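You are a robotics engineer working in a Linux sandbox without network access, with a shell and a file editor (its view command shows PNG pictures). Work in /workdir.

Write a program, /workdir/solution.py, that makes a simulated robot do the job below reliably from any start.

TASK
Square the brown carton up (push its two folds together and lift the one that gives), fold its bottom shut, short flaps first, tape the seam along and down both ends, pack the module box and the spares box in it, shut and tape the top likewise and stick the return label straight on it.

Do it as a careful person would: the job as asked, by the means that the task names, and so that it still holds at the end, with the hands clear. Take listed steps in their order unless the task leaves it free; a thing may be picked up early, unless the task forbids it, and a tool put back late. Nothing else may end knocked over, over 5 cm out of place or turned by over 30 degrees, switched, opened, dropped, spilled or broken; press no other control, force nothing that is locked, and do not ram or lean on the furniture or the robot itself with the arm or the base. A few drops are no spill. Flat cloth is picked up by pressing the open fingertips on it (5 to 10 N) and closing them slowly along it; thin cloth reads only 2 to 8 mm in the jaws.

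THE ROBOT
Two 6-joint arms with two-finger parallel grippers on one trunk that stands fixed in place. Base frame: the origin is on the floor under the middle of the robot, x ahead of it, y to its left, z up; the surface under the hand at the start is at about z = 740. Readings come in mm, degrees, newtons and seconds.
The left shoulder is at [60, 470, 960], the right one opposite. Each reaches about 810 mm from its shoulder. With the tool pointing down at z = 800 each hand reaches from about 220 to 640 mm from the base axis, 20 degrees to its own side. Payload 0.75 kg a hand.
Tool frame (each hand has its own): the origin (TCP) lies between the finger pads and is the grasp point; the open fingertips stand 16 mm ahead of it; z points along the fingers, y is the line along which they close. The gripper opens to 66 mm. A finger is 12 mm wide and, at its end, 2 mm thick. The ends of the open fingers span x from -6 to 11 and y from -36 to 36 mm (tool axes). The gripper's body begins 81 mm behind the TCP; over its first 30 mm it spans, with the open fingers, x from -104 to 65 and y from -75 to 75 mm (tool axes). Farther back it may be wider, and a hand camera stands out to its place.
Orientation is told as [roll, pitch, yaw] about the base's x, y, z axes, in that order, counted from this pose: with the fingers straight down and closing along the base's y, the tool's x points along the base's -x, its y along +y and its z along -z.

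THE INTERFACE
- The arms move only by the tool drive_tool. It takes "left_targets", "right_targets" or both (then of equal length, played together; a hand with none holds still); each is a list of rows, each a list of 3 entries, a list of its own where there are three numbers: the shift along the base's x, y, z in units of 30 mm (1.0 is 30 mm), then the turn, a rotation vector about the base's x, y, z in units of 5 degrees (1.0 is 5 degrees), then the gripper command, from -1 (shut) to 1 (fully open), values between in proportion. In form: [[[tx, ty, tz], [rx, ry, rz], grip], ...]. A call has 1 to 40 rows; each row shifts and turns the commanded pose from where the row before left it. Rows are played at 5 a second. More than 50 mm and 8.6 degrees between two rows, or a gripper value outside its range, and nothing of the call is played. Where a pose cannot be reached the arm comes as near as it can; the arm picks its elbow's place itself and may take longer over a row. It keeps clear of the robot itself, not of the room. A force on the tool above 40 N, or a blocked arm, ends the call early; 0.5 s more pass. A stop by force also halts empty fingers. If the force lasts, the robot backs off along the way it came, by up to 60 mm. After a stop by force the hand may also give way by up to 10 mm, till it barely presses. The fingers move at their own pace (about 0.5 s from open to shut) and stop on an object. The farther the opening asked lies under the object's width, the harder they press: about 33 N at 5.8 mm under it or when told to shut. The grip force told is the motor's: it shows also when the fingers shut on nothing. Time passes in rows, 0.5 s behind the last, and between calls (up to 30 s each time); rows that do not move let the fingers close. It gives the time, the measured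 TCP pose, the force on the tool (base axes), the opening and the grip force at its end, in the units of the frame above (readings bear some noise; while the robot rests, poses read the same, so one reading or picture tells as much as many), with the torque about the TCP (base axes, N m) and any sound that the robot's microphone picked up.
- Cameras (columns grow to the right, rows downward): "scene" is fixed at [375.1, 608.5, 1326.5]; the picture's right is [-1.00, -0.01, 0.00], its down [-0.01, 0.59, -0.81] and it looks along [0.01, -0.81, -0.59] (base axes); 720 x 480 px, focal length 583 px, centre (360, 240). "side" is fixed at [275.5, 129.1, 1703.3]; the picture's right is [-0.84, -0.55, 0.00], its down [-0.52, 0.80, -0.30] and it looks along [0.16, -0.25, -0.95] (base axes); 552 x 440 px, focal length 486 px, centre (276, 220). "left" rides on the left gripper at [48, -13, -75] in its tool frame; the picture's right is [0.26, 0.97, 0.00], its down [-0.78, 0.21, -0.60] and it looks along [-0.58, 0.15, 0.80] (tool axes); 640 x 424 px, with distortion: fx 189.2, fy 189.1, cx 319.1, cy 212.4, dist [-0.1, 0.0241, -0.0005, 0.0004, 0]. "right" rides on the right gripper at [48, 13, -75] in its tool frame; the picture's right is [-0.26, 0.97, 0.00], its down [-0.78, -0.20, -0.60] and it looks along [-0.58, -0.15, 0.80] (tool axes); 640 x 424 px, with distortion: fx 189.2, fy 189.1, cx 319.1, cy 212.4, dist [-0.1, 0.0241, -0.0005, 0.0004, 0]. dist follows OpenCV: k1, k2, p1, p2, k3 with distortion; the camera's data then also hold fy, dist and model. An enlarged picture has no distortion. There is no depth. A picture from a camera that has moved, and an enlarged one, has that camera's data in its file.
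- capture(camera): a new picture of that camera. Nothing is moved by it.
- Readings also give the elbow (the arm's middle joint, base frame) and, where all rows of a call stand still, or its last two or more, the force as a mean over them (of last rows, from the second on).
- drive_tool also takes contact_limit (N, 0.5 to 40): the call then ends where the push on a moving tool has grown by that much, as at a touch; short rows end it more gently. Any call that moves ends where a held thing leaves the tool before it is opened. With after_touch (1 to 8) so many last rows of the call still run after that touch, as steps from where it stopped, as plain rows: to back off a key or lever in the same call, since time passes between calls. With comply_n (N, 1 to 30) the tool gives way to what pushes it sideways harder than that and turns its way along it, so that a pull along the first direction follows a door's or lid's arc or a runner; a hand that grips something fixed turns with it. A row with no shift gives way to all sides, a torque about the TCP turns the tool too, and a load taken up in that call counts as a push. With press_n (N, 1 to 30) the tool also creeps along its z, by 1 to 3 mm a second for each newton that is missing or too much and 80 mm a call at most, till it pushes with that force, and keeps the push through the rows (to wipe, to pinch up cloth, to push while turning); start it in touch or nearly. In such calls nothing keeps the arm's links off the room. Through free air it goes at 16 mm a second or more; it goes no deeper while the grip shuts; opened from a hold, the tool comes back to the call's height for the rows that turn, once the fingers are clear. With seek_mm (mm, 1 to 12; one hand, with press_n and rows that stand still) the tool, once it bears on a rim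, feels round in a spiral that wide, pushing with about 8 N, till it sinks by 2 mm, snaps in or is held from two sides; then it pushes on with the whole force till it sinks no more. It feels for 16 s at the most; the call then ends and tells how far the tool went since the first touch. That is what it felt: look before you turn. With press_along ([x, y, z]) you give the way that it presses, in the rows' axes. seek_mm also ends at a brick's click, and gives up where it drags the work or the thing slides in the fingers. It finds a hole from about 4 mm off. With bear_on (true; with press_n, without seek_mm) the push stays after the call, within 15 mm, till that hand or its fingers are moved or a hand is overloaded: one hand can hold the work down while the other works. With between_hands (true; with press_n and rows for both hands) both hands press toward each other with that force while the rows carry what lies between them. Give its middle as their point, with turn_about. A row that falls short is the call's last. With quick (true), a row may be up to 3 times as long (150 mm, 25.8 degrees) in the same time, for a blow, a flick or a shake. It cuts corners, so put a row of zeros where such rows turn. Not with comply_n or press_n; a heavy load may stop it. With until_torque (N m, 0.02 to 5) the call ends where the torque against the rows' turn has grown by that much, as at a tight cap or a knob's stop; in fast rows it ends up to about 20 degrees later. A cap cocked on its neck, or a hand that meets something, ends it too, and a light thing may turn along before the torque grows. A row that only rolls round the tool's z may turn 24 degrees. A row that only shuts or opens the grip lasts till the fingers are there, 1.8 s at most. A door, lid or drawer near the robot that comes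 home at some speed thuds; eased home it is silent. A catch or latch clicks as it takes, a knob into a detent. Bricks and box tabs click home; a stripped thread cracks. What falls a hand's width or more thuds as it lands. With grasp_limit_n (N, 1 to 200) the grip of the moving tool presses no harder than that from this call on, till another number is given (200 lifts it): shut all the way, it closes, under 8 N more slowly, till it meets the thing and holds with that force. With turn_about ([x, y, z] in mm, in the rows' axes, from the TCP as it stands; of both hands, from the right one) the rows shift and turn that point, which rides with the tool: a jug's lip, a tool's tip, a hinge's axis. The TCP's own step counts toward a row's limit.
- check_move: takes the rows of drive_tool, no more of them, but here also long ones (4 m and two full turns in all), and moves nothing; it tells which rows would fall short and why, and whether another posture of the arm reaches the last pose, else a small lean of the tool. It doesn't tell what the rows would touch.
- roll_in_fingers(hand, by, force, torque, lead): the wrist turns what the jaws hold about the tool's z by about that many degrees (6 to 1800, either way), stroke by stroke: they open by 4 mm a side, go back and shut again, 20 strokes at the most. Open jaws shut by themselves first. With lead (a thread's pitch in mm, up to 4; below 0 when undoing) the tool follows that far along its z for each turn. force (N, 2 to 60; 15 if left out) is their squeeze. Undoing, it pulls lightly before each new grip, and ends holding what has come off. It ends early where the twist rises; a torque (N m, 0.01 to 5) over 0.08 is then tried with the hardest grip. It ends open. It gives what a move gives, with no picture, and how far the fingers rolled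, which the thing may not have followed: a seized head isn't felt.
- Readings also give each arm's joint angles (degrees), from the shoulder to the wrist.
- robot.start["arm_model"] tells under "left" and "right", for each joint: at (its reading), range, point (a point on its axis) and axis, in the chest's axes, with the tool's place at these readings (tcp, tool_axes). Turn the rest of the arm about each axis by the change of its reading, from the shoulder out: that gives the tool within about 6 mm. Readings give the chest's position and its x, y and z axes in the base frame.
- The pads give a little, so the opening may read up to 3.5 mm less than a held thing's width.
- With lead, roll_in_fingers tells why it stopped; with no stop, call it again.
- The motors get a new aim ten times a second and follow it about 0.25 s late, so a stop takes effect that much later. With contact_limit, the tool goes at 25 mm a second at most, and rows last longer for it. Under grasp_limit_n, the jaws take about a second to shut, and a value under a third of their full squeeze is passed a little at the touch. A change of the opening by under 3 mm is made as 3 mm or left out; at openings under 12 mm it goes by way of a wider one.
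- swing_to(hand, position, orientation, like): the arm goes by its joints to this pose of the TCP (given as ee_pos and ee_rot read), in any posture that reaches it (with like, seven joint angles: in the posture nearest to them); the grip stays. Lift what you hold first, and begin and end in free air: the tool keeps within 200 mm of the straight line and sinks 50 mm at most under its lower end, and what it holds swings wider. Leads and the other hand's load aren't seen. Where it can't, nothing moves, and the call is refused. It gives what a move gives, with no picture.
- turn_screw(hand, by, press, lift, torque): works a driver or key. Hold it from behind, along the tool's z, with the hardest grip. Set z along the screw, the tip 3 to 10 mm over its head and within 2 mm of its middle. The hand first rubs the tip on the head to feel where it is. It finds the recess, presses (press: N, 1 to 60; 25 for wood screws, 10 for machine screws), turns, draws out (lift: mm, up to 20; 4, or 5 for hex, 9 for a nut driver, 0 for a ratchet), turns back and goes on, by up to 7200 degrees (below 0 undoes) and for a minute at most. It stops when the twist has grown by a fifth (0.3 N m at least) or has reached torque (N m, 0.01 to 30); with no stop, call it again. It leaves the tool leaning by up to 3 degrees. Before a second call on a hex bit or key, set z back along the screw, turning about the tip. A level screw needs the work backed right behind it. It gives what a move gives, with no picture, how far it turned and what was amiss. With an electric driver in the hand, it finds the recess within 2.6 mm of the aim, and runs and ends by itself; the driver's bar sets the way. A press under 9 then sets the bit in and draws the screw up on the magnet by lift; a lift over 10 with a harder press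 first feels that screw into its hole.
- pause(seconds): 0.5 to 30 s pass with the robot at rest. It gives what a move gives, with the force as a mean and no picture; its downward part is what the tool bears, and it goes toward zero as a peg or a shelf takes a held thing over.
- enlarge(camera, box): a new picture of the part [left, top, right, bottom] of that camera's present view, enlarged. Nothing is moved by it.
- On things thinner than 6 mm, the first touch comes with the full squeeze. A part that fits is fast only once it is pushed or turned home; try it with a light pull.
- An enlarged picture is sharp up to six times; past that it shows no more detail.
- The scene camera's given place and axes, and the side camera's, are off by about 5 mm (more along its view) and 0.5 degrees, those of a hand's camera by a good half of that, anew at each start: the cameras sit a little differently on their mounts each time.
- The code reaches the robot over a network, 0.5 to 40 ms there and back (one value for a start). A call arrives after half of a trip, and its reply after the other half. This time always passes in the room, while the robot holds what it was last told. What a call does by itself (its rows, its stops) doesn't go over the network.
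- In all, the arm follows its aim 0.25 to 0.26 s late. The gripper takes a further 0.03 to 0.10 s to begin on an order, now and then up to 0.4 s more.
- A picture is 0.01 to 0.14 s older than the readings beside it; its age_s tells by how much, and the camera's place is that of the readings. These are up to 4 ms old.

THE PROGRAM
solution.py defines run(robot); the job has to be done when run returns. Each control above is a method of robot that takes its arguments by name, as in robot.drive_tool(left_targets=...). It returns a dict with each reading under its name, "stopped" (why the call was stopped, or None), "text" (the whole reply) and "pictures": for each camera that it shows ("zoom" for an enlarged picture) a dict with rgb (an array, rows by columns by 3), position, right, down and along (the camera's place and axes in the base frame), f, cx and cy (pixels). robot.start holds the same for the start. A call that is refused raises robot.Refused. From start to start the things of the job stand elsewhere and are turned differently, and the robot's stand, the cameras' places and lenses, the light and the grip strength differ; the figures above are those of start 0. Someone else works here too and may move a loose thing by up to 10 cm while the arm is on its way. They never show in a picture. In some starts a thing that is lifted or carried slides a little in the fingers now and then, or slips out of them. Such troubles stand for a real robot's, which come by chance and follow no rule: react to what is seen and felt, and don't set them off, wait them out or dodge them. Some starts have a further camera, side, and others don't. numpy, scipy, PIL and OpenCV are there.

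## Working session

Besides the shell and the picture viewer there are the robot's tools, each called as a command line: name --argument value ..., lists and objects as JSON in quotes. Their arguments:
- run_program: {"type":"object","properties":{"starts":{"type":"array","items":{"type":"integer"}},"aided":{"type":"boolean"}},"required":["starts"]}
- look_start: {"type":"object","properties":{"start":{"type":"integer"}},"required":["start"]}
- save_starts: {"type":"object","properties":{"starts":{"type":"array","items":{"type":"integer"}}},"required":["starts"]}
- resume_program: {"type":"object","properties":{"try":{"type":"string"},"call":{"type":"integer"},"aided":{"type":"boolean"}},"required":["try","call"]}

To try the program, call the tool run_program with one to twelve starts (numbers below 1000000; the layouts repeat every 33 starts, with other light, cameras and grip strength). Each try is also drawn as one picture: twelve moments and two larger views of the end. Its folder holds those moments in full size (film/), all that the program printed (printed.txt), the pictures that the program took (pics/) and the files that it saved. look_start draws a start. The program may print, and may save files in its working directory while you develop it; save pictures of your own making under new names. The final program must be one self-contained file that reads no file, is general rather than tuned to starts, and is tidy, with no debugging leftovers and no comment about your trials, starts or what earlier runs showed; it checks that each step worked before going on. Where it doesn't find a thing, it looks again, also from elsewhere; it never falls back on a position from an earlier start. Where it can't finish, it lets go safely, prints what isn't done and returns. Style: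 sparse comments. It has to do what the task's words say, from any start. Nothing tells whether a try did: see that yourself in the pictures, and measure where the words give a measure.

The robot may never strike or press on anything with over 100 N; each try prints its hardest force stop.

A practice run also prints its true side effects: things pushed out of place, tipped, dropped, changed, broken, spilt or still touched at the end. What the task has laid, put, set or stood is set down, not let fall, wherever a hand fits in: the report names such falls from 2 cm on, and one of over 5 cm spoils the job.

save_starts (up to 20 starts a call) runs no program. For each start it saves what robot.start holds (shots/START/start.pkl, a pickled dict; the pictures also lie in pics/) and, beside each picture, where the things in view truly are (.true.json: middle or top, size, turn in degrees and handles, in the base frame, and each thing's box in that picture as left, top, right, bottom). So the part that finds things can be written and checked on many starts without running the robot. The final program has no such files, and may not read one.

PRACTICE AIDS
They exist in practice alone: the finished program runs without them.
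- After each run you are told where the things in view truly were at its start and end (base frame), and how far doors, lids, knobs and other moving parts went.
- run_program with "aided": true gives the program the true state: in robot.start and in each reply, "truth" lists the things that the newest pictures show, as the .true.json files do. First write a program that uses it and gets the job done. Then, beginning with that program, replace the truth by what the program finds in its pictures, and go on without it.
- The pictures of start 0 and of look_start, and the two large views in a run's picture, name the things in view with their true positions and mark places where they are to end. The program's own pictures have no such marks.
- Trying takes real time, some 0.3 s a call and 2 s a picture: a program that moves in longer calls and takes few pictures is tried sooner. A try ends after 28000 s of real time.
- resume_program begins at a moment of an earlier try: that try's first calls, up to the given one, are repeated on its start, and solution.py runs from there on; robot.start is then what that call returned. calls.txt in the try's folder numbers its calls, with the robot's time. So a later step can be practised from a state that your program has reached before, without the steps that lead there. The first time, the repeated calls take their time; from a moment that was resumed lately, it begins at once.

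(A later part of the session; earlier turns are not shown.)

```bash
cd /workdir; cat src/know.py src/see.py
```

```text
# ---------------------------------------------------------------- keeping track of things

SURVEY = [(((400, 220), 400, -10, 10, 0), ((380, -200), 400, 20, 10, 0)),
          (((400, 120), 400, -40, 25, 80), ((400, -170), 400, 80, 30, 50)),
          (((420, 100), 400, -10, 30, -70), ((400, -170), 380, 100, 35, -70)),
          (((400, -80), 400, -90, 30, -90), ((460, -480), 360, 0, 8, 0)),
          (((400, -120), 400, -80, 35, 0), ((450, -450), 380, -10, 25, 90)),
          (((400, -80), 380, -100, 40, 110), ((400, -300), 400, 100, 30, 150)),
          (((350, 20), 330, -50, 5, 90), ((400, -350), 380, 60, 35, 0))]


class Watcher(Arms):
    def __init__(self, robot):
        super().__init__(robot)
        self.carton, self.gun, self.feeder = flat_carton(), tape_gun(), label_feeder()
        self.boxes = [box('module box', 'pink', (160, 52, 30)), box('spares box', 'green', (95, 50, 32))]
        self.away, self.attempt = [], 0

    def things(self, *without):
        gone = [t.name for t in (*without, *self.away)]
        return [t for t in (self.carton, *self.boxes, self.gun, self.feeder) if t.name not in gone]

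    def room(self, *without): return Room(self.unknown, self.things(*without))
    def looks(self): return [self.look(camera) for camera in (*HANDS, 'scene')]

    def tour(self, floor=None, higher=0):
        views = []
        for i, pair in enumerate(SURVEY):
            self.enter(floor, **{h: [eye([*p, BENCH + higher], *r)] for h, (p, *r) in zip(HANDS, pair)})
            views += self.looks() if i in (1, 3) else [self.look(h) for h in HANDS]
        return views

    def survey(self):
        """Find all things, and from them what is amiss in the arms and cameras."""
        cameras, things = [self.left.camera, self.right.camera, self.scene], self.things()
        for higher in (0, 50):
            views = self.tour(920, higher)
            for camera in cameras:
                camera.balance([v.rgb for v in views if v.camera is camera])
            align(views, things[:4])
            for thing in things:
                thing.x, thing.match = spot(views, thing)
            if min(t.match for t in things) > 0.35:
                fit(views, things, cameras)
                if self.gun.match < 0.8 and self.locate(self.gun, views):
                    fit(views, things, cameras)
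                if min(t.match for t in things) > 0.5:
                    break
        else:
            raise Trouble(f'the {min(things, key=lambda t: t.match).name} is not to be seen')
        for arm in self.arm.values():
            arm.calibrate()
        self.front, self.unknown = heights(views, things)
        self.station = plan_station(self.room(self.carton, *self.boxes), self.front)

    def locate(self, thing, views, within=130):
        """Fit the thing to these views, from its last place and else from where it is spotted; tells if it was seen."""
        def guesses():
            yield old
            x, share = spot(views, thing, old, within)
            x = np.r_[x[:2], old[2] + wrap(x[2] - old[2], thing.period), old[3:]]
            if share >= 0.35:
                yield from swivels(x) if thing is self.gun else [x]

        old, results = thing.x, []
        for thing.x in guesses():
            fit(views, [thing], others=self.things(thing))
            results.append((thing.support * thing.match, thing.match, thing.x))
            if thing.match > 0.8:
                break
        thing.score, thing.match, x = max(results, key=lambda r: r[0])
        thing.x = x if thing.match > 0.5 else old
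        return thing.match > 0.5

    def likeliest(self, views, variants, within=130):
        """The variant of a thing that fits best, if any does; the first is the one expected."""
        found = [t for t in variants if self.locate(t, views, within)]
        return max(found, key=lambda t: t.score * (1.1 if t is variants[0] else 1), default=None)

    def lookout(self, h, thing, avoid=None):
        way = easiest(h, lookouts(h, thing.faces(thing.x).mean((0, 1))), 12 + 3 * self.attempt, self.room(), avoid)
        return way if ease(h, way)[0] > 1 else [HOME[h]]

    def stand_by(self, h, thing, way=()):
        """Bring that hand where it sees the thing and leaves the other one free to go its way."""
        busy = self.arm[other(h)]
        self.enter(**{h: self.lookout(h, thing, swept(busy.side, way or [busy.goal], busy.outline))})

    def find(self, thing, *variants):
        """Look for a thing from both sides, and else everywhere; returns the variant of it that fits best."""
        h = HANDS[int(thing.x[1] > 0)]
        first = self.lookout(h, thing)
        self.enter(**{h: first, other(h): self.lookout(other(h), thing, swept(h, first))})
        for within in (250, 999):
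            found = self.likeliest(self.looks() if within < 999 else self.tour(higher=70), [thing, *variants], within)
            if found:
                return found
        raise Trouble(f'the {thing.name} is not to be seen')

    def find_box(self, thing):
        """A box that has fallen may have come to stand on its side."""
        vars(thing).update(vars(self.find(*postures(thing))))

    def review(self):
        """See which state the carton is in."""
        seen = self.find(self.carton, *variants(self.carton))
        self.carton = flat_carton(seen.x[:3]) if seen.state == 'lying' and seen.x[3] < 7 else seen

    def confirm(self, thing):
        """A last look before the hand touches the thing."""
        old = thing.x
        if self.locate(thing, self.looks()) and norm(thing.x[:3] - old[:3]) > 10:
            raise Trouble(f'the {thing.name} has moved')
        thing.x = old

    def approach(self, thing, plan, idle=None):
        """Go to the start of the ways that plan() gives, and from there plan again with a new look at the thing."""
        ways = plan()
        for i in range(4):
            x, taken = thing.x, dict(ways)
            if idle:
                busy = self.arm[other(idle)]
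                taken[idle] = self.lookout(idle, thing, swept(busy.side, ways[busy.side], busy.outline))
            self.enter(**taken)
            if not self.locate(thing, self.looks()):
                self.find(thing)
            elif norm(thing.x[:3] - x[:3]) < 2 * i:
                thing.x = x
                return ways
            ways = plan()
            if all(norm(way[0][:3, 3] - self.arm[h].goal[:3, 3]) < 25 and norm(turn_between(way[0], self.arm[h].goal)) < 14
                   for h, way in ways.items()):
                self.enter(0, **ways)
                return ways
        raise Trouble(f'the {thing.name} does not stay in one place')

    def in_hand(self, h, thing, grip, *cameras):
        """The thing's pose in the tool's frame as these cameras see it, from the expected one."""
        views = [self.look(camera) for camera in cameras]
        guesses = [Held(thing, self.arm[h].pose(), grip, pitch) for pitch in (0, -9, 9)]
        for held in guesses:
            fit(views, [held], others=self.things())
        held = max(guesses, key=lambda t: t.support * t.match * (1.1 if t is guesses[0] else 1))
        thing.match = held.match
        return inv(held.hand) @ held.pose() if held.match > 0.5 else grip

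# ---------------------------------------------------------------- finding things

CELL = 5.0
GRID = np.dstack(np.meshgrid(np.arange(100, 801, CELL), np.arange(-800, 701, CELL), indexing='ij'))


def level(z): return np.dstack([GRID, np.full(GRID.shape[:2], z)])


def cells(image, P):
    """The values of a map of the bench at these points."""
    i = np.clip(np.rint((P[..., :2] - GRID[0, 0]) / CELL), 0, A(GRID.shape[:2]) - 1).astype(int)
    return image[i[..., 0], i[..., 1]]


def spot(views, thing, near=None, within=150):
    """Match a thing's stencil with what the views show from above; returns its place and the share that matched."""
    shown = sum(v.shows(level(BENCH + thing.level)) for v in views)
    known = np.max([TINTED, colours('white')] + [c for c, _ in thing.stencil], axis=0)
    plan = shown / np.maximum(shown @ known, 0.7 + 0.1 * len(views))[..., None]
    maps = [(plan @ c).astype(np.float32) for c, _ in thing.stencil]
    likely = cv2.blur(maps[0], (21, 21))[::2, ::2] * (1 if near is None else norm(GRID[::2, ::2] - near[:2]) < within)
    P = GRID[::2, ::2][likely >= max(0.3 * likely.max(), 0.01)]
    best = A([0.0, 0, 0]), 0.0
    for yaw in np.arange(-180, thing.period - 180, 7.5) if len(P) else ():
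        shares = [cells(m, P[:, None] + points @ rz(yaw)[:2, :2].T).mean(1) for m, (_, points) in zip(maps, thing.stencil)]
        share = np.prod(shares, axis=0)**(1 / len(maps))
        if share.max() > best[1]:
            best = A([*P[share.argmax()], yaw]), share.max()
    return best


def first_hit(faces, eye, rays):
    """The nearest face that each ray meets (-1 for none), and how far along the ray."""
    n = np.cross(faces[:, 2] - faces[:, 0], faces[:, 3] - faces[:, 1])
    slope = rays @ n.T
    t = ((faces[:, 0] - eye) * n).sum(1) / np.where(np.abs(slope) < 1e-9, 1e-9, slope)
    hit = t > 0
    for i in range(4):
        m = np.cross(n, faces[:, (i + 1) % 4] - faces[:, i])
        hit &= ((eye - faces[:, i]) * m).sum(1) + t * (rays @ m.T) >= 0
    t = np.where(hit, t, np.inf)
    return np.where(hit.any(1), t.argmin(1), -1), t.min(1)


def on_edges(faces, edge, s):
    a, b = faces.reshape(-1, 3)[edge], np.roll(faces, -1, 1).reshape(-1, 3)[edge]
    return a + s[:, None] * (b - a)


def outline(view, T, faces, kinds):
    """Points where a face borders on another surface: edge, place along it, pixel and outward normal."""
    eye, side = T[:3, 3], (np.roll(faces, -1, 1) - faces).reshape(-1, 3)
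    count = np.minimum(norm(side) * view.f[0] / np.maximum(norm(faces.reshape(-1, 3) + side / 2 - eye), 60) / 6 + 0.7, 30).astype(int)
    edge = np.repeat(np.arange(len(side)), count)
    s = (np.arange(len(edge)) - np.repeat(np.cumsum(count) - count, count) + 0.5) / np.repeat(count, count)
    X = on_edges(faces, edge, s)
    uv = view.project(X, T)
    keep = ((X - eye) @ T[:3, 2] > 0.45 * norm(X - eye)) & (uv > 5).all(1) & (uv < A(view.rgb.shape[1::-1]) - 6).all(1)
    edge, s, X, uv = edge[keep], s[keep], X[keep], uv[keep]
    out = np.cross(side[edge], X - eye)
    out *= (0.02 / np.maximum(norm(out), 1e-9) * np.sign(((X - faces.mean(1)[edge // 4]) * out).sum(1)))[:, None]
    inner, outer = (first_hit(faces, eye, X - eye + k * out)[0] for k in (-1, 1))
    keep = (inner == edge // 4) & ((outer < 0) | (kinds[outer] != kinds[inner])) & INSIDE[kinds[inner]].any(1)
    along = view.project(X + 0.01 * side[edge], T) - uv
    normal = along[:, ::-1] * [1, -1] / np.maximum(norm(along), 1e-9)[:, None]
    normal *= np.sign(((view.project(X + out, T) - uv) * normal).sum(1))[:, None]
    return edge[keep], s[keep], uv[keep], normal[keep]


def find_edges(view, uv, normal, kinds, reach, w=3):
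    """How far along each normal the edge lies in the picture, how clear it is, and whether the place is in plain view."""
    t = np.arange(-reach - w, reach + w + 1.0)
    P, side = uv[:, None] + t[:, None] * normal[:, None], normal[:, None, ::-1] * [1, -1]
    line = sum(sample(view.image(), P + k * side) for k in (-1, 0, 1)) / 3
    own, other = (np.einsum('ijk,ik->ij', line[..., :-3], m[kinds]) for m in (INSIDE, OUTSIDE))
    n = len(t) - 2 * w
    score = sum(own[:, k:k + n] for k in range(w)) * sum(other[:, w + 1 + k:w + 1 + k + n] for k in range(w)) / w**2
    t, step = t[w:-w], norm(line[:, w + 1:w + 1 + n, -3:] - line[:, w - 1:w - 1 + n, -3:])**2
    best = (score * np.exp(-0.2 * (t / reach)**2)).argmax(1)
    step *= np.abs(np.arange(n) - best[:, None]) <= 2
    return (step * t).sum(1) / np.maximum(step.sum(1), 1e-6), score[np.arange(len(uv)), best], (own + other).mean(1) > 0.7


def jacobian(f, x):
    r = f(x)
    return r, np.column_stack([(f(x + 0.01 * e) - r) / 0.01 for e in np.eye(len(x))])


def fit(views, things, cameras=(), reaches=(16, 10, 6, 4, 3), others=()):
    """Move the things, and correct the cameras, till the outlines lie on the edges in the pictures."""
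    x = np.concatenate([t.x for t in things] + [c.error for c in cameras])
    prior = np.concatenate([t.x for t in things] + [0 * c.error for c in cameras])
    sigma = np.concatenate([t.sigma for t in [*things, *cameras]])
    cuts, free = np.cumsum([len(t.sigma) for t in [*things, *cameras]])[:-1], sigma > 0
    kinds = np.concatenate([t.kinds for t in [*things, *others]])
    owner = np.concatenate([[i] * len(t.kinds) for i, t in enumerate([*things, *others])])

    def scene(values):
        x[free] = values
        parts = np.split(x, cuts)
        errors = dict(zip(cameras, parts[len(things):]))
        return (np.concatenate([t.faces(p) for t, p in zip(things, parts)] + [t.faces(t.x) for t in others]),
                [v.pose(errors.get(v.camera)) for v in views])

    def misses(values):
        faces, poses = scene(values)
        return np.concatenate([((v.project(on_edges(faces, edge, s), T) - uv) * normal).sum(1)
                               for v, T, (edge, s, uv, normal, _) in zip(views, poses, found)])

    now = x[free]
    for reach in reaches:
        faces, poses = scene(now)
        found, absent = [], []
        for v, T in zip(views, poses):
            edge, s, uv, normal = outline(v, T, faces, kinds)
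            off, score, plain = find_edges(v, uv, normal, kinds[edge // 4], reach) if len(uv) else (s, s, s > 0)
            absent += list(owner[edge // 4][plain & (score <= 0.25)])
            keep = (score > 0.25) & (owner[edge // 4] < len(things))
            found.append([a[keep] for a in (edge, s, uv + off[:, None] * normal, normal, score)])
        score = np.concatenate([f[4] for f in found])
        r, J = jacobian(misses, now)
        step = 0 * now
        for c in np.geomspace(reach, max(0.8, reach / 6), 8):
            weight = score / (1 + ((r + J @ step) / c)**2)**2 / max(1.5, reach / 3)**2
            H = (J.T * weight) @ J + np.diag(sigma[free]**-2.0)
            step = -np.linalg.solve(H, (J.T * weight) @ r + (now - prior[free]) / sigma[free]**2)
        now = now + step
    x[free] = now
    good = owner[np.concatenate([f[0] for f in found]) // 4][np.abs(r + J @ step) < 2]
    for i, (thing, part) in enumerate(zip(things, np.split(x, cuts))):
        thing.x, thing.support = part, int((good == i).sum())
        thing.match = thing.support / (thing.support + absent.count(i) + 5)
    for camera, part in zip(cameras, np.split(x, cuts)[len(things):]):
        camera.error = part


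def align(views, things):
    """A first correction of the cameras, from where each picture by itself shows the things."""
    cameras = list(dict.fromkeys(v.camera for v in views))
    seen = []
    for v in views:
        for i, thing in enumerate(things):
            x, share = spot([v], thing)
            if share > 0.72:
                X = at(place(x), [*thing.stencil[0][1].mean(0), thing.level])
                seen.append((v, i, v.project(X), X))
    start = A([np.median([X for _, k, _, X in seen if k == i] or [np.zeros(3)], axis=0) for i in range(len(things))])
    sigma = np.concatenate([np.tile([60, 60, 1], len(things))] + [c.sigma + 1e-6 for c in cameras])

    def misses(u):
        x = u * sigma
        errors, places = dict(zip(cameras, x[start.size:].reshape(len(cameras), -1))), start + x[:start.size].reshape(-1, 3)
        return np.concatenate([(v.project(places[i], v.pose(errors[v.camera])) - uv) * 150 / v.f for v, i, uv, _ in seen])

    if len(seen) < 8:
        return
    u = np.zeros(len(sigma))
    for c in (30, 20, 10, 6, 4, 4):
        r, J = jacobian(misses, u)
        weight = np.repeat(1 / (1 + (norm(r.reshape(-1, 2)) / c)**2)**2, 2) / 4
        u -= np.linalg.solve((J.T * weight) @ J + np.eye(len(u)), (J.T * weight) @ r + u)
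    for camera, error in zip(cameras, (u * sigma)[start.size:].reshape(len(cameras), -1)):
        camera.error = error


def heights(views, things):
    """The bench's front edge, and how high whatever else may stand: space is free where bench shows through it."""
    Z = A([1, 15, 30, 45, 65, 90, 120, 160, 210, 280.0])
    free = np.zeros((len(Z), *GRID.shape[:2]), bool)
    beside = cv2.dilate(Room(0 * GRID[..., 0], things).reliefs[..., -1], np.ones((7, 7))) > 0
    for v in views:
        bench, T = (v.image()[..., :-3] @ colours('bench') > 0.7).astype(np.uint8), v.pose()
        known = bench.copy()
        for face in np.concatenate([t.faces(t.x) for t in things]):
            if ((face - T[:3, 3]) @ T[:3, 2] > 0.4 * norm(face - T[:3, 3])).all():
                rim = v.project(rims(face[None], 20), T).round().astype(np.int32)
                cv2.polylines(cv2.fillPoly(known, [rim], 1), [rim], True, 1, 9)
        clear = cv2.erode(np.dstack([bench, known]), np.ones((5, 5))).astype(np.float32)
        for i, z in enumerate(Z):
            seen = sample(clear, np.clip(v.project(level(BENCH + z), T), -9, 9999)) > 0.9
            free[i] |= np.where(beside, seen[..., 1], seen[..., 0])
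    free[0] &= free[1]  # shiny parts mirror the bench in their sides
    free[-1] = True
    x, y = GRID[:, 0, 0], GRID[0, :, 1]
    bench = cv2.morphologyEx(free[0].astype(np.uint8), cv2.MORPH_OPEN, np.ones((7, 7)))
    front = np.median(x[bench[:, np.abs(y + 100) < 300].argmax(0)])
    right = y[bench[np.abs(x - front - 150) < 100].argmax(1)].max()
    return front, (Z[free.argmax(0)] - 1) * (GRID > [front + 20, right + 30]).all(-1)


class Room:
    """How far points keep from what stands on the bench, up to 30 mm."""

    def __init__(self, unknown, things):
        relief = np.where(unknown > 0, unknown + BENCH, 0).astype(np.float32)
        for face in (face for t in things for face in t.faces(t.x)):
            cover = np.zeros_like(relief)
            cv2.fillConvexPoly(cover, ((face[:, :2] - GRID[0, 0]) / CELL * 16).astype(np.int32)[:, ::-1].copy(), face[:, 2].max(), shift=4)
            relief = np.maximum(relief, cover)
        self.reliefs = np.dstack([cv2.dilate(relief, cv2.getStructuringElement(cv2.MORPH_ELLIPSE, (n, n))) for n in range(1, 13, 2)])
        self.wide = cv2.dilate(relief, cv2.getStructuringElement(cv2.MORPH_ELLIPSE, (17, 17))).clip(
            np.where(GRID[..., 0] < TRUNK[0] + 25, TRUNK[1] - 12, BENCH + 35))

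    def floor(self, P): return cells(self.wide, P) + 20

    def __call__(self, P):
        return np.maximum(P[..., 2:] - cells(self.reliefs, P), CELL * np.arange(6)).min(-1).clip(0, 30)


def tape_shows(views, U, end):
    """Whether the middle of that end wall differs in colour from its sides, down to 30 mm below the rim; None if unseen."""
    P = at(U, np.dstack(np.broadcast_arrays(104 * end, np.r_[-56:-40:4, -8:8:2, 44:60:4], np.arange(-34, -11, 2)[:, None])))
    contrasts = []
    for v in views:
        seen = sample(v.rgb * v.camera.gain, np.clip(v.project(P), -9, 9999))
        if unit(v.pose()[:3, 3] - P[0, 8]) @ U[:3, 0] * end > 0.3 and (chroma(seen).sum(-1) > 0.1).mean() > 0.95:
            left, a, b, right = np.log(seen.reshape(3, 4, 4, 4, 3).mean((1, 3)) + 4).swapaxes(0, 1)
            contrasts.append(norm(a + b - left - right).min() / 2)
    return bool(max(contrasts) > 0.12) if contrasts else None
```

```bash
cd /workdir; cat src/plan.py; sed -n 322,348p src/job.py
```

```text
# ---------------------------------------------------------------- planning

def footprint(*clouds, below=55):
    """A map of what these clouds of points sweep, low over the bench."""
    out = np.zeros(GRID.shape[:2], np.float32)
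    for P in clouds:
        P = P[P[:, 2] < BENCH + below, :2]
        if len(P):
            cv2.fillConvexPoly(out, cv2.convexHull(np.rint((P - GRID[0, 0]) / CELL).astype(np.int32)[:, ::-1].copy()), below)
    return out


def places(xs, ys, yaws): return np.stack(np.meshgrid(xs, ys, yaws), -1).reshape(-1, 3).astype(float)


def spread_out(X, P):
    """The points P of a thing's own frame, at each of the places X."""
    c, s = cd(X[:, 2:]), sd(X[:, 2:])
    return np.dstack([X[:, :1] + c * P[:, 0] - s * P[:, 1], X[:, 1:2] + s * P[:, 0] + c * P[:, 1], 0 * c + P[:, 2] + BENCH])


def low(P, below):
    """The lowest of these points in each square centimetre."""
    P = P[np.argsort(P[:, 2])]
    P = P[P[:, 2] < below]
    return P[np.unique((P[:, :2] / 10).round(), axis=0, return_index=True)[1]]


def tube_cloud(tube, path):
    P = at(inv(tube.middle()), cloud(tube.faces(tube.x), 30))
    return np.vstack([at(M, P) for M in path])


def plan_station(room, front):
    """Where the carton is to stand while it is shut and packed."""
    X = places(np.clip(front + A([170, 150, 135]), 380, 430), np.arange(-170, -85, 8), [-46])
    clear = room(spread_out(X, cloud(block([0, 0, 10], [207, 147, 1]), 10))).min(1)
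    x, y, yaw = X[clear.clip(0, 25).argmax()]
    return A([x, y, yaw + np.interp(y, [-140, -90], [0, 5])])


def plan_squaring(flat, boxes, room, front, station, slack=0):
    """Where to square the carton up, and the clouds of points that this sweeps."""
    C0, slab, core = flat.pose(), cloud(flat.local, 15), cloud(block([69.5, 0, 6], [315, 218, 1]), 15)
    tubes = [Tube('lying', [0, 0, 0], a) for a in (22, 45, 90, 115, OVERBEND)]
    walls = np.vstack([cloud(t.faces(t.x), 20) - BENCH * EZ for t in tubes])
    parts = [low(hand_cloud(way), 130) for way in squaring(np.eye(4)).values()] + [low(np.vstack([slab, walls]), 130)]
    X = np.vstack([flat.x, places(np.arange(300, 481, 10), np.arange(-220, 161, 10), np.arange(-110, -49, 5))])
    edge = np.minimum(spread_out(X, A([[-110, 0, 0], [255, 0, 0]]))[..., 0].min(1) - 30, X[:, 0] + 70 * cd(X[:, 2]) - 95)
    X = X[(edge > front - slack) & (spread_out(X, low(walls[walls[:, 2] > 25], 95))[..., 0].min(1) > TRUNK[0] + 17 - slack / 2)]
    clear = A([room(P).min() for x in np.array_split(X, 40) for P in spread_out(x, np.vstack(parts))])
    X, clear = X[clear >= 10 - slack], clear[clear >= 10 - slack]
    cost = norm(X[:, :2] - flat.x[:2]) + 2 * np.abs(X[:, 2] - flat.x[2])
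    cost += (80 + 30 * slack) * (cost > 0) - 14 * clear.clip(0, 25)
    for thing in boxes:
        P = np.vstack(parts)
        cost += 150 * (Room(0 * GRID[..., 0], [thing])(spread_out(X, P[P[:, 2] < 55])).min(1) < 15)
    touching = room(at(C0, core)) == 0
    for x in X[np.argsort(cost)]:
        C, tube = place(x), Tube('lying', x, 80)
        stages = [blend(C0, C, s) for s in np.linspace(0, 1, 9)]
        if (room(A([at(T, core) for T in stages])) == 0)[:, ~touching].any() or spare(squaring(C)) < 8 - slack:
            continue
        way, path = standing(tube, station)
        carried = tube_cloud(tube, path)
        if min(ease('right', way)[0] - 8, room(carried).min() - 10, room(hand_cloud(way, 66)).min() - 10) < -slack:
            continue
        ways = {} if (x == flat.x).all() else dragging(C0, C, room)
        if all(ease(h, way)[0] > 10 - slack and room(hand_cloud(way)).min() >= 5 for h, way in ways.items()):
            return x, [*map(hand_cloud, ways.values()), np.vstack([at(T, slab) for T in stages]), carried] + [at(C, P) for P in parts]


def plan_flip(tube, room, front):
    """Where to land the carton when it is turned over, and which way round to turn it."""
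    best = -999, None
    shape = at(inv(up(tube.pose(), 97)), cloud(tube.faces(tube.x), 30))
    X = places(np.arange(np.clip(front + 120, 340, 460), 461, 20), tube.x[1] + np.arange(10, 111, 20), tube.x[2] - 67 + A([-24, -12, 0, 12, 24]))
    for x in X[np.argsort(norm(X - tube.x[:3] - [-10, 40, -67]))]:
        for sense in (1, -1):
            ways, path = flipping(tube.x, x, sense)
            clear = min(room(np.vstack([at(M, shape) for M in path[-8:]])).min(),
                        *(room(hand_cloud(way[-5:], 66)).min() for way in ways.values()))
            if clear - 10 > best[0]:
                best = max(best, (min(spare(ways), clear - 10), (x, sense)), key=lambda pair: pair[0])
        if best[0] > 7:
            break
    if best[0] < 1:
        raise Trouble('there is no room to turn the carton over')
    return best[1]


def flip_clouds(tube, x, sense):
    ways, path = flipping(tube.x, x, sense)
    shape = at(inv(up(tube.pose(), 97)), cloud(tube.faces(tube.x), 30))
    landed = Tube('upright', x)
    return [np.vstack([at(M, shape) for M in path] + [cloud(landed.faces(landed.x), 30)])] + [hand_cloud(way, 66) for way in ways.values()]


def plan_carry(h, thing, Q, room, P=None, margin=0):
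    """A way on which that hand brings the box from P to Q, or None."""
    P, shape = thing.pose() if P is None else P, cloud(thing.local, 20)
    for high in (75, 115, 205, 290):
        if room(A([at(tf([*T[:2, 3], BENCH + high], T[:3, :3]), shape) for T in dense([P, Q], 20)])).min() > 15:
            break
    ends = sorted((Q @ tf(R=rz(about)) for about in (0, 180)), key=lambda T: norm(turn_between(P, T)))
    best = 3 + margin, None
    for way in (carrying(thing, P, end, high, turn, tilt) for tilt in (0, 10, 20, 30) for end in ends for turn in (0, 180)):
        score = ease(h, way)[0]
        if score > best[0]:
            best = max(best, (min(score, room(hand_cloud(way[:3], 66)).min() - 1), way), key=lambda pair: pair[0])
        if best[0] > 8 + margin:
            break
    return best[1]


def graspable(thing, P, room, margin): return any(plan_carry(h, thing, P, room, P, margin) for h in HANDS)


def plan_tipping(thing, P, room, front, hands, margin):
    """A hand and a way to lay the box flat that stands on its side at P, or None."""
    long, low, wide = thing.size
    for side in (1, -1):
        bed = at(P, cloud(block([0, side * (low + wide) / 2, 5], [long, wide, 10]), 15))
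        if room(bed).min() < 15 or bed[:, 0].min() < front:
            continue
        for h in hands:
            for way in (tipping(thing, P, side, turn, tilt) for tilt in (0, 15, 30) for turn in (0, 180)):
                if ease(h, way)[0] > 3 + margin and room(np.vstack([hand_cloud(way[:3], 66), hand_cloud(way[3:], 50)])).min() > 4 + margin:
                    return h, way


def plan_drawing(thing, room, front):
    """A hand, and a place to which it can draw a hemmed-in box so that the box can be taken up."""
    P, shape, steps = thing.pose(), cloud(thing.local, 15), np.arange(-140, 141, 20)
    X = thing.x + places(steps, steps, [0])
    for slack in (0, 5):
        for Q in map(place, X[np.argsort(norm(X - thing.x))][1:]):
            clear = room(A([at(blend(P, Q, s), shape) for s in np.linspace(0, 1, 6)]))
            on_bench = at(Q, shape)[:, 0].min() > front - 5 * slack and Q[0, 3] > front + 25
            if (clear < 5).sum(1).argmax() or clear[-1].min() < 20 - 2 * slack or not on_bench or not graspable(thing, Q, room, 12 - slack):
                continue
            for h in HANDS:
                way = drawing(h, thing, Q, room)
                if ease(h, way)[0] > 5 and room(hand_cloud(way)).min() >= 10 - slack:
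                    return h, Q
    raise Trouble(f'the {thing.name} is hemmed in')


def plan_parking(thing, room, keep_out, front, suits=None):
    """A hand and a free place for the box, or None; suits(pose, room, margin) tells whether it can go on from there."""
    shape = np.vstack([cloud(thing.local, 15), cloud(block([0, 0, 20], [30, 90, 10]), 15)])
    X = places(np.arange(front + 30, 600, 15), np.arange(-120, 451, 15), np.arange(0, 180, 22.5))
    P = spread_out(X, low(shape, 50))
    clear = np.minimum(room(P).min(1), Room(keep_out, [])(P).min(1))
    on_bench = spread_out(X, thing.local.reshape(-1, 3))[..., 0].min(1) > front - 10
    far = norm(X[:, :2] - SHOULDER['right'][:2])
    cost = (far.clip(540) if suits else 0.3 * norm(X[:, :2] - thing.x[:2]) + 100 * (far > 575)) - 4 * clear + 2 * (280 - X[:, 0]).clip(0)
    order = np.argsort(cost)
    X = X[order[((clear >= 15) & on_bench & (norm(X[:, :2] - SHOULDER['left'][:2]) < 660))[order]]]
    for margin in (8, 4, 0):
        for Q in map(place, X[:600 if on_its_side(thing) else 150]):
            for h in HANDS if not suits or suits(Q, room, margin) else ():
                found = plan_carry(h, thing, Q, room, margin=margin)
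                if found and room(hand_cloud(found[4:], 66)).min() >= 10:
                    return h, Q


def gun_ease(x, carton):
    way = reaching_gun(place(x))
    return min(ease('right', way)[0], Room(0 * GRID[..., 0], [carton])(hand_cloud(way, 50)).min() - 5)


def plan_gun(gun, home, carton, room):
    """The nearest place to `home` from which the gun can be taken up."""
    X, shape = home + places(np.arange(-30, 121, 10), np.arange(-120, 21, 20), [0, 12, 24, -12]), cloud(gun.local, 20)
    X = X[room(spread_out(X, shape)).min(1) >= 10]
    for x in X[np.argsort(norm((X - home) * [1, 1, 3]))]:
        if min(gun_ease(x + off, carton) for off in ([0, 0, 0], [-8, 6, -2])) > 4:
            return x
    raise Trouble('the tape gun is out of reach')
            raise Trouble('the hand has slipped off a long flap')
        tube.x[5 + side] = 90

    def fold_long_flaps(self):
        """The left hand stays on both of them."""
        tube = self.carton
        self.fold_long_flap('right')
        if self.left.gripping():
            self.go(fl=SLACK)
            self.unpinch('left', grip=-0.35)
            self.go(left=up(self.left.goal, 45))
            tube.x[6] = 40
        self.fold_long_flap('left')
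        U = tube.rim()
        one = self.left.goal
        self.go(left=up(one, 7), fl=SLACK, step=4)
        for share in (0.33, 0.67, 1):
            self.go(left=up(blend(one, on_both_long(U), share), 7), gl=2 * share - 1, step=8)
        self.go(left=on_both_long(U), fl=-14 * EZ, step=3, hold=1)
        self.go(right=up(self.right.goal, 100), fr=SLACK)
        tube.x[3:] = 90
        self.stand_by('right', tube)
        self.carton = self.likeliest(self.looks(), [tube, *variants(tube)]) or tube
        if min(self.carton.x[[4, 6]]) < 75 or self.left.miss()[2] > 10:
            raise Trouble('a long flap stands open')

    def shove_gun(self, x):
```

```bash
cd /workdir; cat src/hook.py; cat b.sh; cat dev/st.py; cat S L; nproc; free -g
```

```text
# ======== development hooks
import pickle, time, traceback, base64, zlib, copy, io
np.set_printoptions(suppress=True, linewidth=200)
class Dev:
    n = 0; log = []; now = {}; out = None; states = {}; STATE = None; override = (); last = 99; pics = 0; tries = 3; first = 0; instead = None; watch = (); shots = []; quiet = False
def say(*a):
    if Dev.out is None: Dev.out = open('log.txt', 'w')
    t = ' '.join(map(str, a)).replace('. ', ' ').replace('.]', ']').replace('[ ', '[')
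    while '  ' in t: t = t.replace('  ', ' ')
    print(f'[{Dev.n}]', t.replace('[ ', '['), file=Dev.out, flush=True)
_call = Arms.call
def call(self, name, **k):
    Dev.n += 1
    r = _call(self, name, **k)
    Dev.reply = r
    if name == 'capture': Dev.shots.append((Dev.n, k['camera']))
    if name == 'capture': Dev.now.update({t['name']: t for t in r.get('truth', [])})
    if name in ('drive_tool', 'swing_to'):
        Dev.now = {}
        hs = [h for h in HANDS if h + '_targets' in k or k.get('hand') == h]
        extra = [f'{a}: {b}'[:150] for a, b in r.items() if not any(w in a for w in ('_ee_', 'contact_force', 'moment', 'gripper_width', 'grip_force', 'joint', 'elbow', 'chest', 'text', 'clock', 'truth', 'pictures', 'mean force', 'so far', 'stopped in')) and b is not None]
        if 'out of reach' in r['text']: extra.append(r['text'][r['text'].index('out of reach'):][:160].replace('\n', ' '))
        fr = [f for f in traceback.extract_stack() if f.name not in ('call', 'go', 'move', 'enter', 'travel', 'hop', 'settle', 'approach', 'stand_by', 'find', 'feel')][-1]
        say(f'{fr.name[:6]}:{fr.lineno}', 'hop' if name == 'swing_to' else '', ' | '.join(f"{h[0]} {tip(self.arm[h].pose()).round()} e{self.arm[h].miss().round()} {norm(turn_between(self.arm[h].goal, self.arm[h].pose())):.0f}d F{A(r[h + '_contact_force']).round()} w{r[h + '_gripper_width']}" for h in hs), *extra)
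        if fr.name in Dev.watch and not Dev.now:
            Dev.n += 1; Dev.shots.append((Dev.n, 'scene')); t = true_carton({t['name']: t for t in _call(self, 'capture', camera='scene')['truth']})
            if t: say('   true', t[0][:3, 3].round(), f'yaw{yaw_of(t[0]):.0f} rise{np.degrees(np.arcsin(t[0][2, 0])):.0f} a{t[1]:.0f}', *(f'{k}{v[1]:.0f}' for k, v in t[2].items() if abs(v[1]) > 3))
    return r
Arms.call = call
_look = Arms.look
def look(self, h):
    v = _look(self, h); v.n = Dev.n; return v
Arms.look = look
NAMES = {'brown carton': 'fw', **{f'brown carton {n} wall': n[0] + 'w' for n in ('left', 'right', 'back')},
         **{f'brown carton {n} {e} flap': n[0] + e[0] for n in ('left', 'right', 'back', 'front') for e in ('top', 'bottom')}}
def true_carton(now):
    t = {NAMES[n]: v for n, v in now.items() if n in NAMES}
    if len(t) < 3: return None
    a = ([t[n]['now'] for n in ('lw', 'rw') if n in t] + [180 - t[n]['now'] for n in ('bw',) if n in t] + [90])[0]
    c = [A([-100, 0, 3.5]), A([100, 0, 3.5])]; c += [c[1] + 140 * A([cd(a), 0, sd(a)]), c[0] + 140 * A([cd(a), 0, sd(a)])]
    M, hinge = {}, {}
    for i, n in enumerate('frbl'):
        p, q = c[i], c[(i + 1) % 4]; u = unit(q - p); m = np.cross(u, EY); H = 44 if i % 2 else 48
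        W = tf((p + q) / 2 - 1.75 * m - (c[0] + c[2]) / 2, np.column_stack([u, EY, m])); M[n + 'w'] = W[:3, 3]
        for e, s in (('b', -1), ('t', 1)):
            hinge[n + e] = at(W, [0, s * H, 0])
            if n + e in t: M[n + e] = at(W @ tf([0, s * H, 0], rx(s * t[n + e]['now'])), [0, s * 36, 0])
    P, Q = A([M[n] for n in t]), A([t[n]['centre'] for n in t], float)
    R = Rotation.align_vectors(Q - Q.mean(0), P - P.mean(0))[0].as_matrix(); B = tf(Q.mean(0) - R @ P.mean(0), R)
    return B, a, {n: (at(B, p), t[n]['now'] if n in t else np.nan) for n, p in hinge.items()}
def true_x(thing, now):
    if thing.name == 'carton':
        r = true_carton(now)
        if r is None: return None, ''
        B, a, flaps = r; state = getattr(thing, 'state', 'flat')
        if state in ('flat', 'lying'):
            C = B @ tf([-70 * cd(a), 0, -3.5 - 70 * sd(a)]); x = A([*C[:2, 3], yaw_of(C), a, 0, 0, 0, 0])
            return x[:len(thing.x)], f'z{C[2, 3]:.0f} a{a:.0f} up{B[2, 2]:.2f}'
        x = A([*B[:2, 3], thing.x[2] + wrap(yaw_of(B) - thing.x[2], 180), a if B[2, 1] < 0 else 180 - a, 0, 0, 0, 0]); U = place(x, B[2, 3] + 46)
        for i, p in enumerate(([0, -72, 0], [102, 0, 0], [0, 72, 0], [-102, 0, 0])): x[4 + i] = min(flaps.values(), key=lambda f: norm(f[0] - at(U, p)))[1]
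        return x, f'z{B[2, 3]:.0f} up{B[2, 1]:.3f}'
    g = now.get({'tape gun': 'blue tape gun', 'label feeder': 'return label', 'label': 'return label'}.get(thing.name, thing.name))
    if g is None: return None, ''
    return A([*g['centre'][:2], thing.x[2] + wrap(g['yaw'] - thing.x[2], thing.period)]), f"z{g['centre'][2]:.0f} t{g['tilt']}"
def light(views):
    out = []
    for v in views:
        w = copy.copy(v); w.rgb = w.sorted = None; w.camera = copy.deepcopy(v.camera); out.append(w)
    return out
_locate = Watcher.locate
def locate(self, thing, views, within=130):
    e = dict(n=Dev.n, thing=copy.deepcopy(thing), others=copy.deepcopy(self.things(thing)), views=light(views), now=dict(Dev.now))
    ok = _locate(self, thing, views, within); x, note = true_x(thing, Dev.now); e.update(true=x, got=thing.x.copy()); Dev.log.append(e)
    if ok or not Dev.quiet: say('SEE', thing.name, getattr(thing, 'state', ''), thing.x.round(), f'm{thing.match:.2f} s{thing.score:.0f}', '' if ok else 'LOST', *(('err', (thing.x - x).round(), note) if x is not None else ()))
    if x is not None and (getattr(thing, 'state', thing.name) in Dev.override): thing.x = np.where(np.isnan(x), thing.x, x); return True
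    return ok
Watcher.locate = locate
_likeliest = Watcher.likeliest
def likeliest(self, views, variants, within=130):
    if len(variants) == 1: return _likeliest(self, views, variants, within)
    global say
    keep, said = say, []
    say = lambda *a: said.append(a)
    try: t = _likeliest(self, views, variants, within)
    finally: say = keep
    say(*said[variants.index(t) if t else 0], 'of', [int(v.score) for v in variants]); return t
Watcher.likeliest = likeliest
_in_hand = Watcher.in_hand
def in_hand(self, h, thing, grip, *cameras):
    G = _in_hand(self, h, thing, grip, *cameras); D = G @ inv(grip); g = Dev.now.get({'tape gun': 'blue tape gun'}.get(thing.name, thing.name)); T = self.arm[h].pose() @ G
    note = ''
    if g and 'gun' in thing.name: note = f"err centre {((at(T, [0, 0, 29]) - g['centre']) @ T[:3, :3]).round()} handle {((at(T, [-93, -16, 29]) - g['handles'][0]) @ T[:3, :3]).round()}"
    elif thing.name == 'label':
        g = Dev.now.get('return label'); note = g and f"err {(T[:3, 3] - g['centre']).round()} yaw {wrap(yaw_of(T) - g['yaw'], 180):.0f} tilt {np.degrees(np.arccos(T[2, 2])):.0f} vs {g['tilt']}"
    elif g: note = f"err {(at(T, [0, 0, thing.size[2] / 2]) - g['centre']).round()} yaw {wrap(yaw_of(T) - g['yaw'], 180):.0f} tilt {g['tilt']}"
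    say('HELD', thing.name, f'm{thing.match:.2f}', D[:3, 3].round(1), vr(D[:3, :3]).round(1), note); return G
Watcher.in_hand = in_hand
class Loader(pickle.Unpickler):
    def find_class(self, module, name): return globals()[name] if name in ('Arm', 'Camera', 'Thing', 'Tube', 'View', 'Held') else super().find_class(module, name)
class Saver(pickle.Pickler):
    def reducer_override(self, o):
        if type(o).__name__ in ('Arm', 'Camera', 'Thing', 'Tube', 'View', 'Held'):
            import types
            return types.SimpleNamespace, (), {**{k: v for k, v in o.__dict__.items() if k != 'reply'}, 'cls': type(o).__name__}
        return NotImplemented
def freeze(o):
    f = io.BytesIO(); Saver(f).dump(o); return f.getvalue()
def thaw(data):
    import types
    memo = {}
    def fix(o):
        if isinstance(o, types.SimpleNamespace):
            if id(o) not in memo:
                n = memo[id(o)] = object.__new__(globals()[o.cls]); n.__dict__.update({k: fix(v) for k, v in o.__dict__.items() if k != 'cls'})
            return memo[id(o)]
        if isinstance(o, dict): return {k: fix(v) for k, v in o.items()}
        return type(o)(map(fix, o)) if isinstance(o, (list, tuple)) else o
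    keep = pickle.loads(data); return fix(keep)
def keep(job): Dev.states[Dev.n] = freeze((Dev.n, Dev.i, {k: v for k, v in job.__dict__.items() if k not in ('robot', 'reply') and not callable(v)}))
def marked(name):
    f = getattr(Job, name)
    def g(self, *a, **k):
        if Dev.n not in Dev.states: keep(self)
        say('MARK', name); return f(self, *a, **k)
    setattr(Job, name, g)
for _name in ('touch_folds', 'fold_short_flaps', 'tape', 'let_go'): marked(_name)
def run(robot):
    job = Job(robot)
    if Dev.STATE:
        Dev.n, Dev.first, d = thaw(zlib.decompress(base64.b64decode(Dev.STATE))); job.__dict__.update(d); job.rolled = False
        for arm in job.arm.values(): arm.reply = robot.start
    try:
        for i, (what, step) in list(enumerate(job.steps()))[Dev.first:Dev.last + 1]:
            Dev.i = i; keep(job); say('STEP', i, what)
            if i == Dev.first and Dev.instead: step = lambda: Dev.instead(job)
            for job.attempt in range(Dev.tries):
                try:
                    if job.attempt: job.let_go()
                    if job.attempt and i: job.review()
                    step(); break
                except Trouble as why:
                    where = ' '.join(f'{f.name}:{f.lineno}' for f in traceback.extract_tb(why.__traceback__)[1:])
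                    print(f'[{Dev.n}] {i} {str(why)[:110]}'); say('TROUBLE', str(why)[:100], where); job.looks()
            else:
                with suppress(Trouble): job.let_go()
                print('Not done', i); return
    except Exception: say('CRASH', traceback.format_exc()); raise
    finally: open('log.pkl', 'wb').write(freeze((Dev.log, Dev.states, Dev.shots)))
def only_tape(job):
    job.tape(); job.carton = Tube(job.carton.state, job.carton.x, 90, [90] * 4, taped=True); job.find(job.carton)
def watch_tape(job):
    seen = {}
    ih = job.in_hand
    def in_hand(*a): seen['g'] = g = ih(*a); return g
    job.in_hand = in_hand; go = job.go; U = job.carton.rim()
    def g(*a, **k):
        go(*a, **k)
        if 'g' not in seen or traceback.extract_stack()[-2].name not in ('tape', 'roll_on_end'): return
        now = {}
        for c in ('scene', 'left', 'right'): Dev.n += 1; Dev.shots.append((Dev.n, c)); now.update({t['name']: t for t in _call(job, 'capture', camera=c)['truth']})
        t, c = now.get('blue tape gun'), true_carton(now); T = job.right.pose() @ seen['g']
        if t and c:
            p, q = at(inv(U), t['centre']), at(inv(U), t['handles'][0]); p0, q0 = at(inv(U) @ T, [0, 0, 29]), at(inv(U) @ T, [-93, -16, 29])
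            ang = lambda d: np.degrees(np.arctan2(d[2], d[0])); da = wrap(ang(q - p) - ang(q0 - p0)); r0 = at(inv(U) @ T, ROLLER + [0, 0, 29]); r = p + ry(-da) @ (r0 - p0); C = at(inv(U), c[0][:3, 3])
            say('    roller believed', r0.round(), 'true', (r - C * [1, 1, 0]).round(), f'dlean {da:.1f} carton', C.round(), f'yaw {wrap(yaw_of(c[0]) - yaw_of(U), 180):.0f}')
    job.go = g
    say('WHOLE', job.tape()); job.go = go
    job.go(left=up(job.left.goal, 15), fl=SLACK, step=5); job.go(left=back(up(job.left.goal, 15), 70)); job.put_back(); job.review()
def try_wall(job):
    self = job; U = self.carton.rim(); ex = U[:3, 0]
    grip = self.in_hand('right', self.gun, inv(gun_grip()))
    def T(*p): return rolling(U, *p) @ inv(grip)
    self.enter(right=taping(U, grip))
    for f, lean, yaw, z0 in Dev.cases:
        try:
            def W(*p): return U @ tf([116, 0, 0], rz(yaw)) @ tf([-116, 0, 0]) @ inv(U) @ T(*p)
            self.go(right=T(150, 0, 25), hold=1)
            grip = self.in_hand('right', self.gun, grip, 'left', 'scene'); self.right.point = at(grip, ROLLER + [0, 0, 29])
            self.go(right=W(132, z0, lean)); self.settle('right'); self.go(right=W(115, z0, lean), step=5); h = [self.listen()]
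            self.go(fr=-f * ex, fl=0.7 * f * ex - 14 * EZ, rows=4, hold=1); h.append(self.listen())
            for z in (-26, -15, -4): self.go(right=W(115, z, lean), step=6); h.append(self.listen())
            self.go(right=W(114, 22, lean - 5), fr=SLACK, fl=-14 * EZ, step=4); h.append(self.listen())
            self.go(right=T(170, 30, 25), step=15); h.append(self.listen())
            say('CASE', f, lean, yaw, z0, h)
        except Trouble as why: say('CASE', f, lean, yaw, why)
_ends = Job.ends_taped
def ends_taped(self):
    r = _ends(self); say('ENDS', r); return r
Job.ends_taped = ends_taped
def rest_of_seal(job):
    def once(): del job.fold_long_flaps, job.take_gun
    if not job.attempt: job.fold_long_flaps, job.take_gun = (lambda: None), once
    job.seal()
def try_far(job):
    roll = job.roll_on_end
    def tape(inward, *poses):
        if inward @ job.carton.rim()[:3, 0] > 0: return roll(inward, *poses) if False else far(inward, *poses)
        return roll(inward, *poses)
    def far(inward, a, b):
        def tape():
            for s in (0, 0.3, 0.55, 0.78, 1):
                job.go(right=blend(a, b, s), fr=8 * inward, fl=-0.7 * 8 * inward - 16 * EZ, rows=2 if s else 3, step=6, hold=1)
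        tape(); return True
    job.roll_on_end = tape
    watch_tape(job)
#!/bin/bash
# b.sh "python settings" [run call]  -> solution.py with hooks; with run+call embeds the state for resume
cd /workdir/src; cat base.py view.py shape.py see.py arm.py ways.py plan.py know.py job.py hook.py > ../solution.py; echo "$1" >> ../solution.py
if [ -n "$2" ]; then python3 - "$2" "$3" <<'P'
import sys, pickle, zlib, base64, glob
S = pickle.load(open(glob.glob(f'/workdir/runs/{sys.argv[1]}*/log.pkl')[0], 'rb'))[1]
s = [s for s in S.values() if pickle.loads(s)[0] == int(sys.argv[2])][0]
open('/workdir/solution.py', 'a').write(f'Dev.STATE = {base64.b64encode(zlib.compress(s))!r}\n'); print('resume at call', pickle.loads(s)[0])
P
fi
python3 -m py_compile ../solution.py; python3 -m pyflakes ../solution.py 2>/dev/null | grep -v "imported but\|redefinition"
import glob, time, sys, json
from PIL import Image
for f in 'base view shape see arm ways plan know job hook'.split(): exec(open(f'/workdir/src/{f}.py').read())
np.set_printoptions(suppress=True, linewidth=220, precision=1)
def rundir(run): return glob.glob(f'/workdir/runs/{run}*')[0]
def state(run, n):
    S = pickle.load(open(rundir(run) + '/log.pkl', 'rb'))[1]
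    d = thaw([s for s in S.values() if pickle.loads(s)[0] == n][0])[2]
    job = object.__new__(Job); job.__dict__.update(d); return job
def sees(run): return thaw(open(rundir(run) + '/log.pkl', 'rb').read())[0]
def pics(run):
    shots = pickle.load(open(rundir(run) + '/log.pkl', 'rb'))[2]
    files = sorted(glob.glob(rundir(run) + '/pics/*.png'), key=lambda f: int(f.split('/')[-1].split('_')[0]))[-len(shots):]
    assert all(f.endswith(c + '.png') for f, (_, c) in zip(files, shots))
    return {n: f for f, (n, _) in zip(files, shots)}
def rgb(f): return A(Image.open(f).convert('RGB'))
def lit(run, views):
    P = pics(run)
    for v in views: v.rgb = rgb(P[v.n])
    return views
def sheet(ims, cols, out='/tmp/o.png'):
    h, w = max(i.shape[0] for i in ims), max(i.shape[1] for i in ims); W = np.zeros((h * -(-len(ims) // cols), w * cols, 3), np.uint8)
    for k, i in enumerate(ims): W[k // cols * h:k // cols * h + i.shape[0], k % cols * w:k % cols * w + i.shape[1]] = i
    Image.fromarray(W).save(out)
#!/bin/bash
# S n : steps and troubles of the last n runs
cd /workdir; date; for r in $(ls -t runs | head -$1); do echo "== $r $(grep STEP runs/$r/log.txt | sed 's/\[\([0-9]*\)\] STEP \([0-9]*\).*/\2@\1/' | tr '\n' ' ')"; grep "TROUB\|CRASH\|HELD label\|SEE label \[" runs/$r/log.txt | sed 's/(the readings are from//' | cut -c1-190; done
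#!/bin/bash
# L run from [to]
awk -v a=${2:-0} -v b=${3:-9999} '{n=substr($1,2)+0; if (n>=a && n<=b) print}' runs/$1*/log.txt | grep -v "tour:" | sed -e 's/ 0d / /g; s/-0\b/0/g; s/ w0.0//g; s/w66.0/o/g; s/w65.[0-9]/o/g; s/(the readings are.*//' | cut -c1-${W:-200}
2
               total        used        free      shared  buff/cache   available
Mem:               3           0           3           0           0           3
Swap:              0           0           0
```

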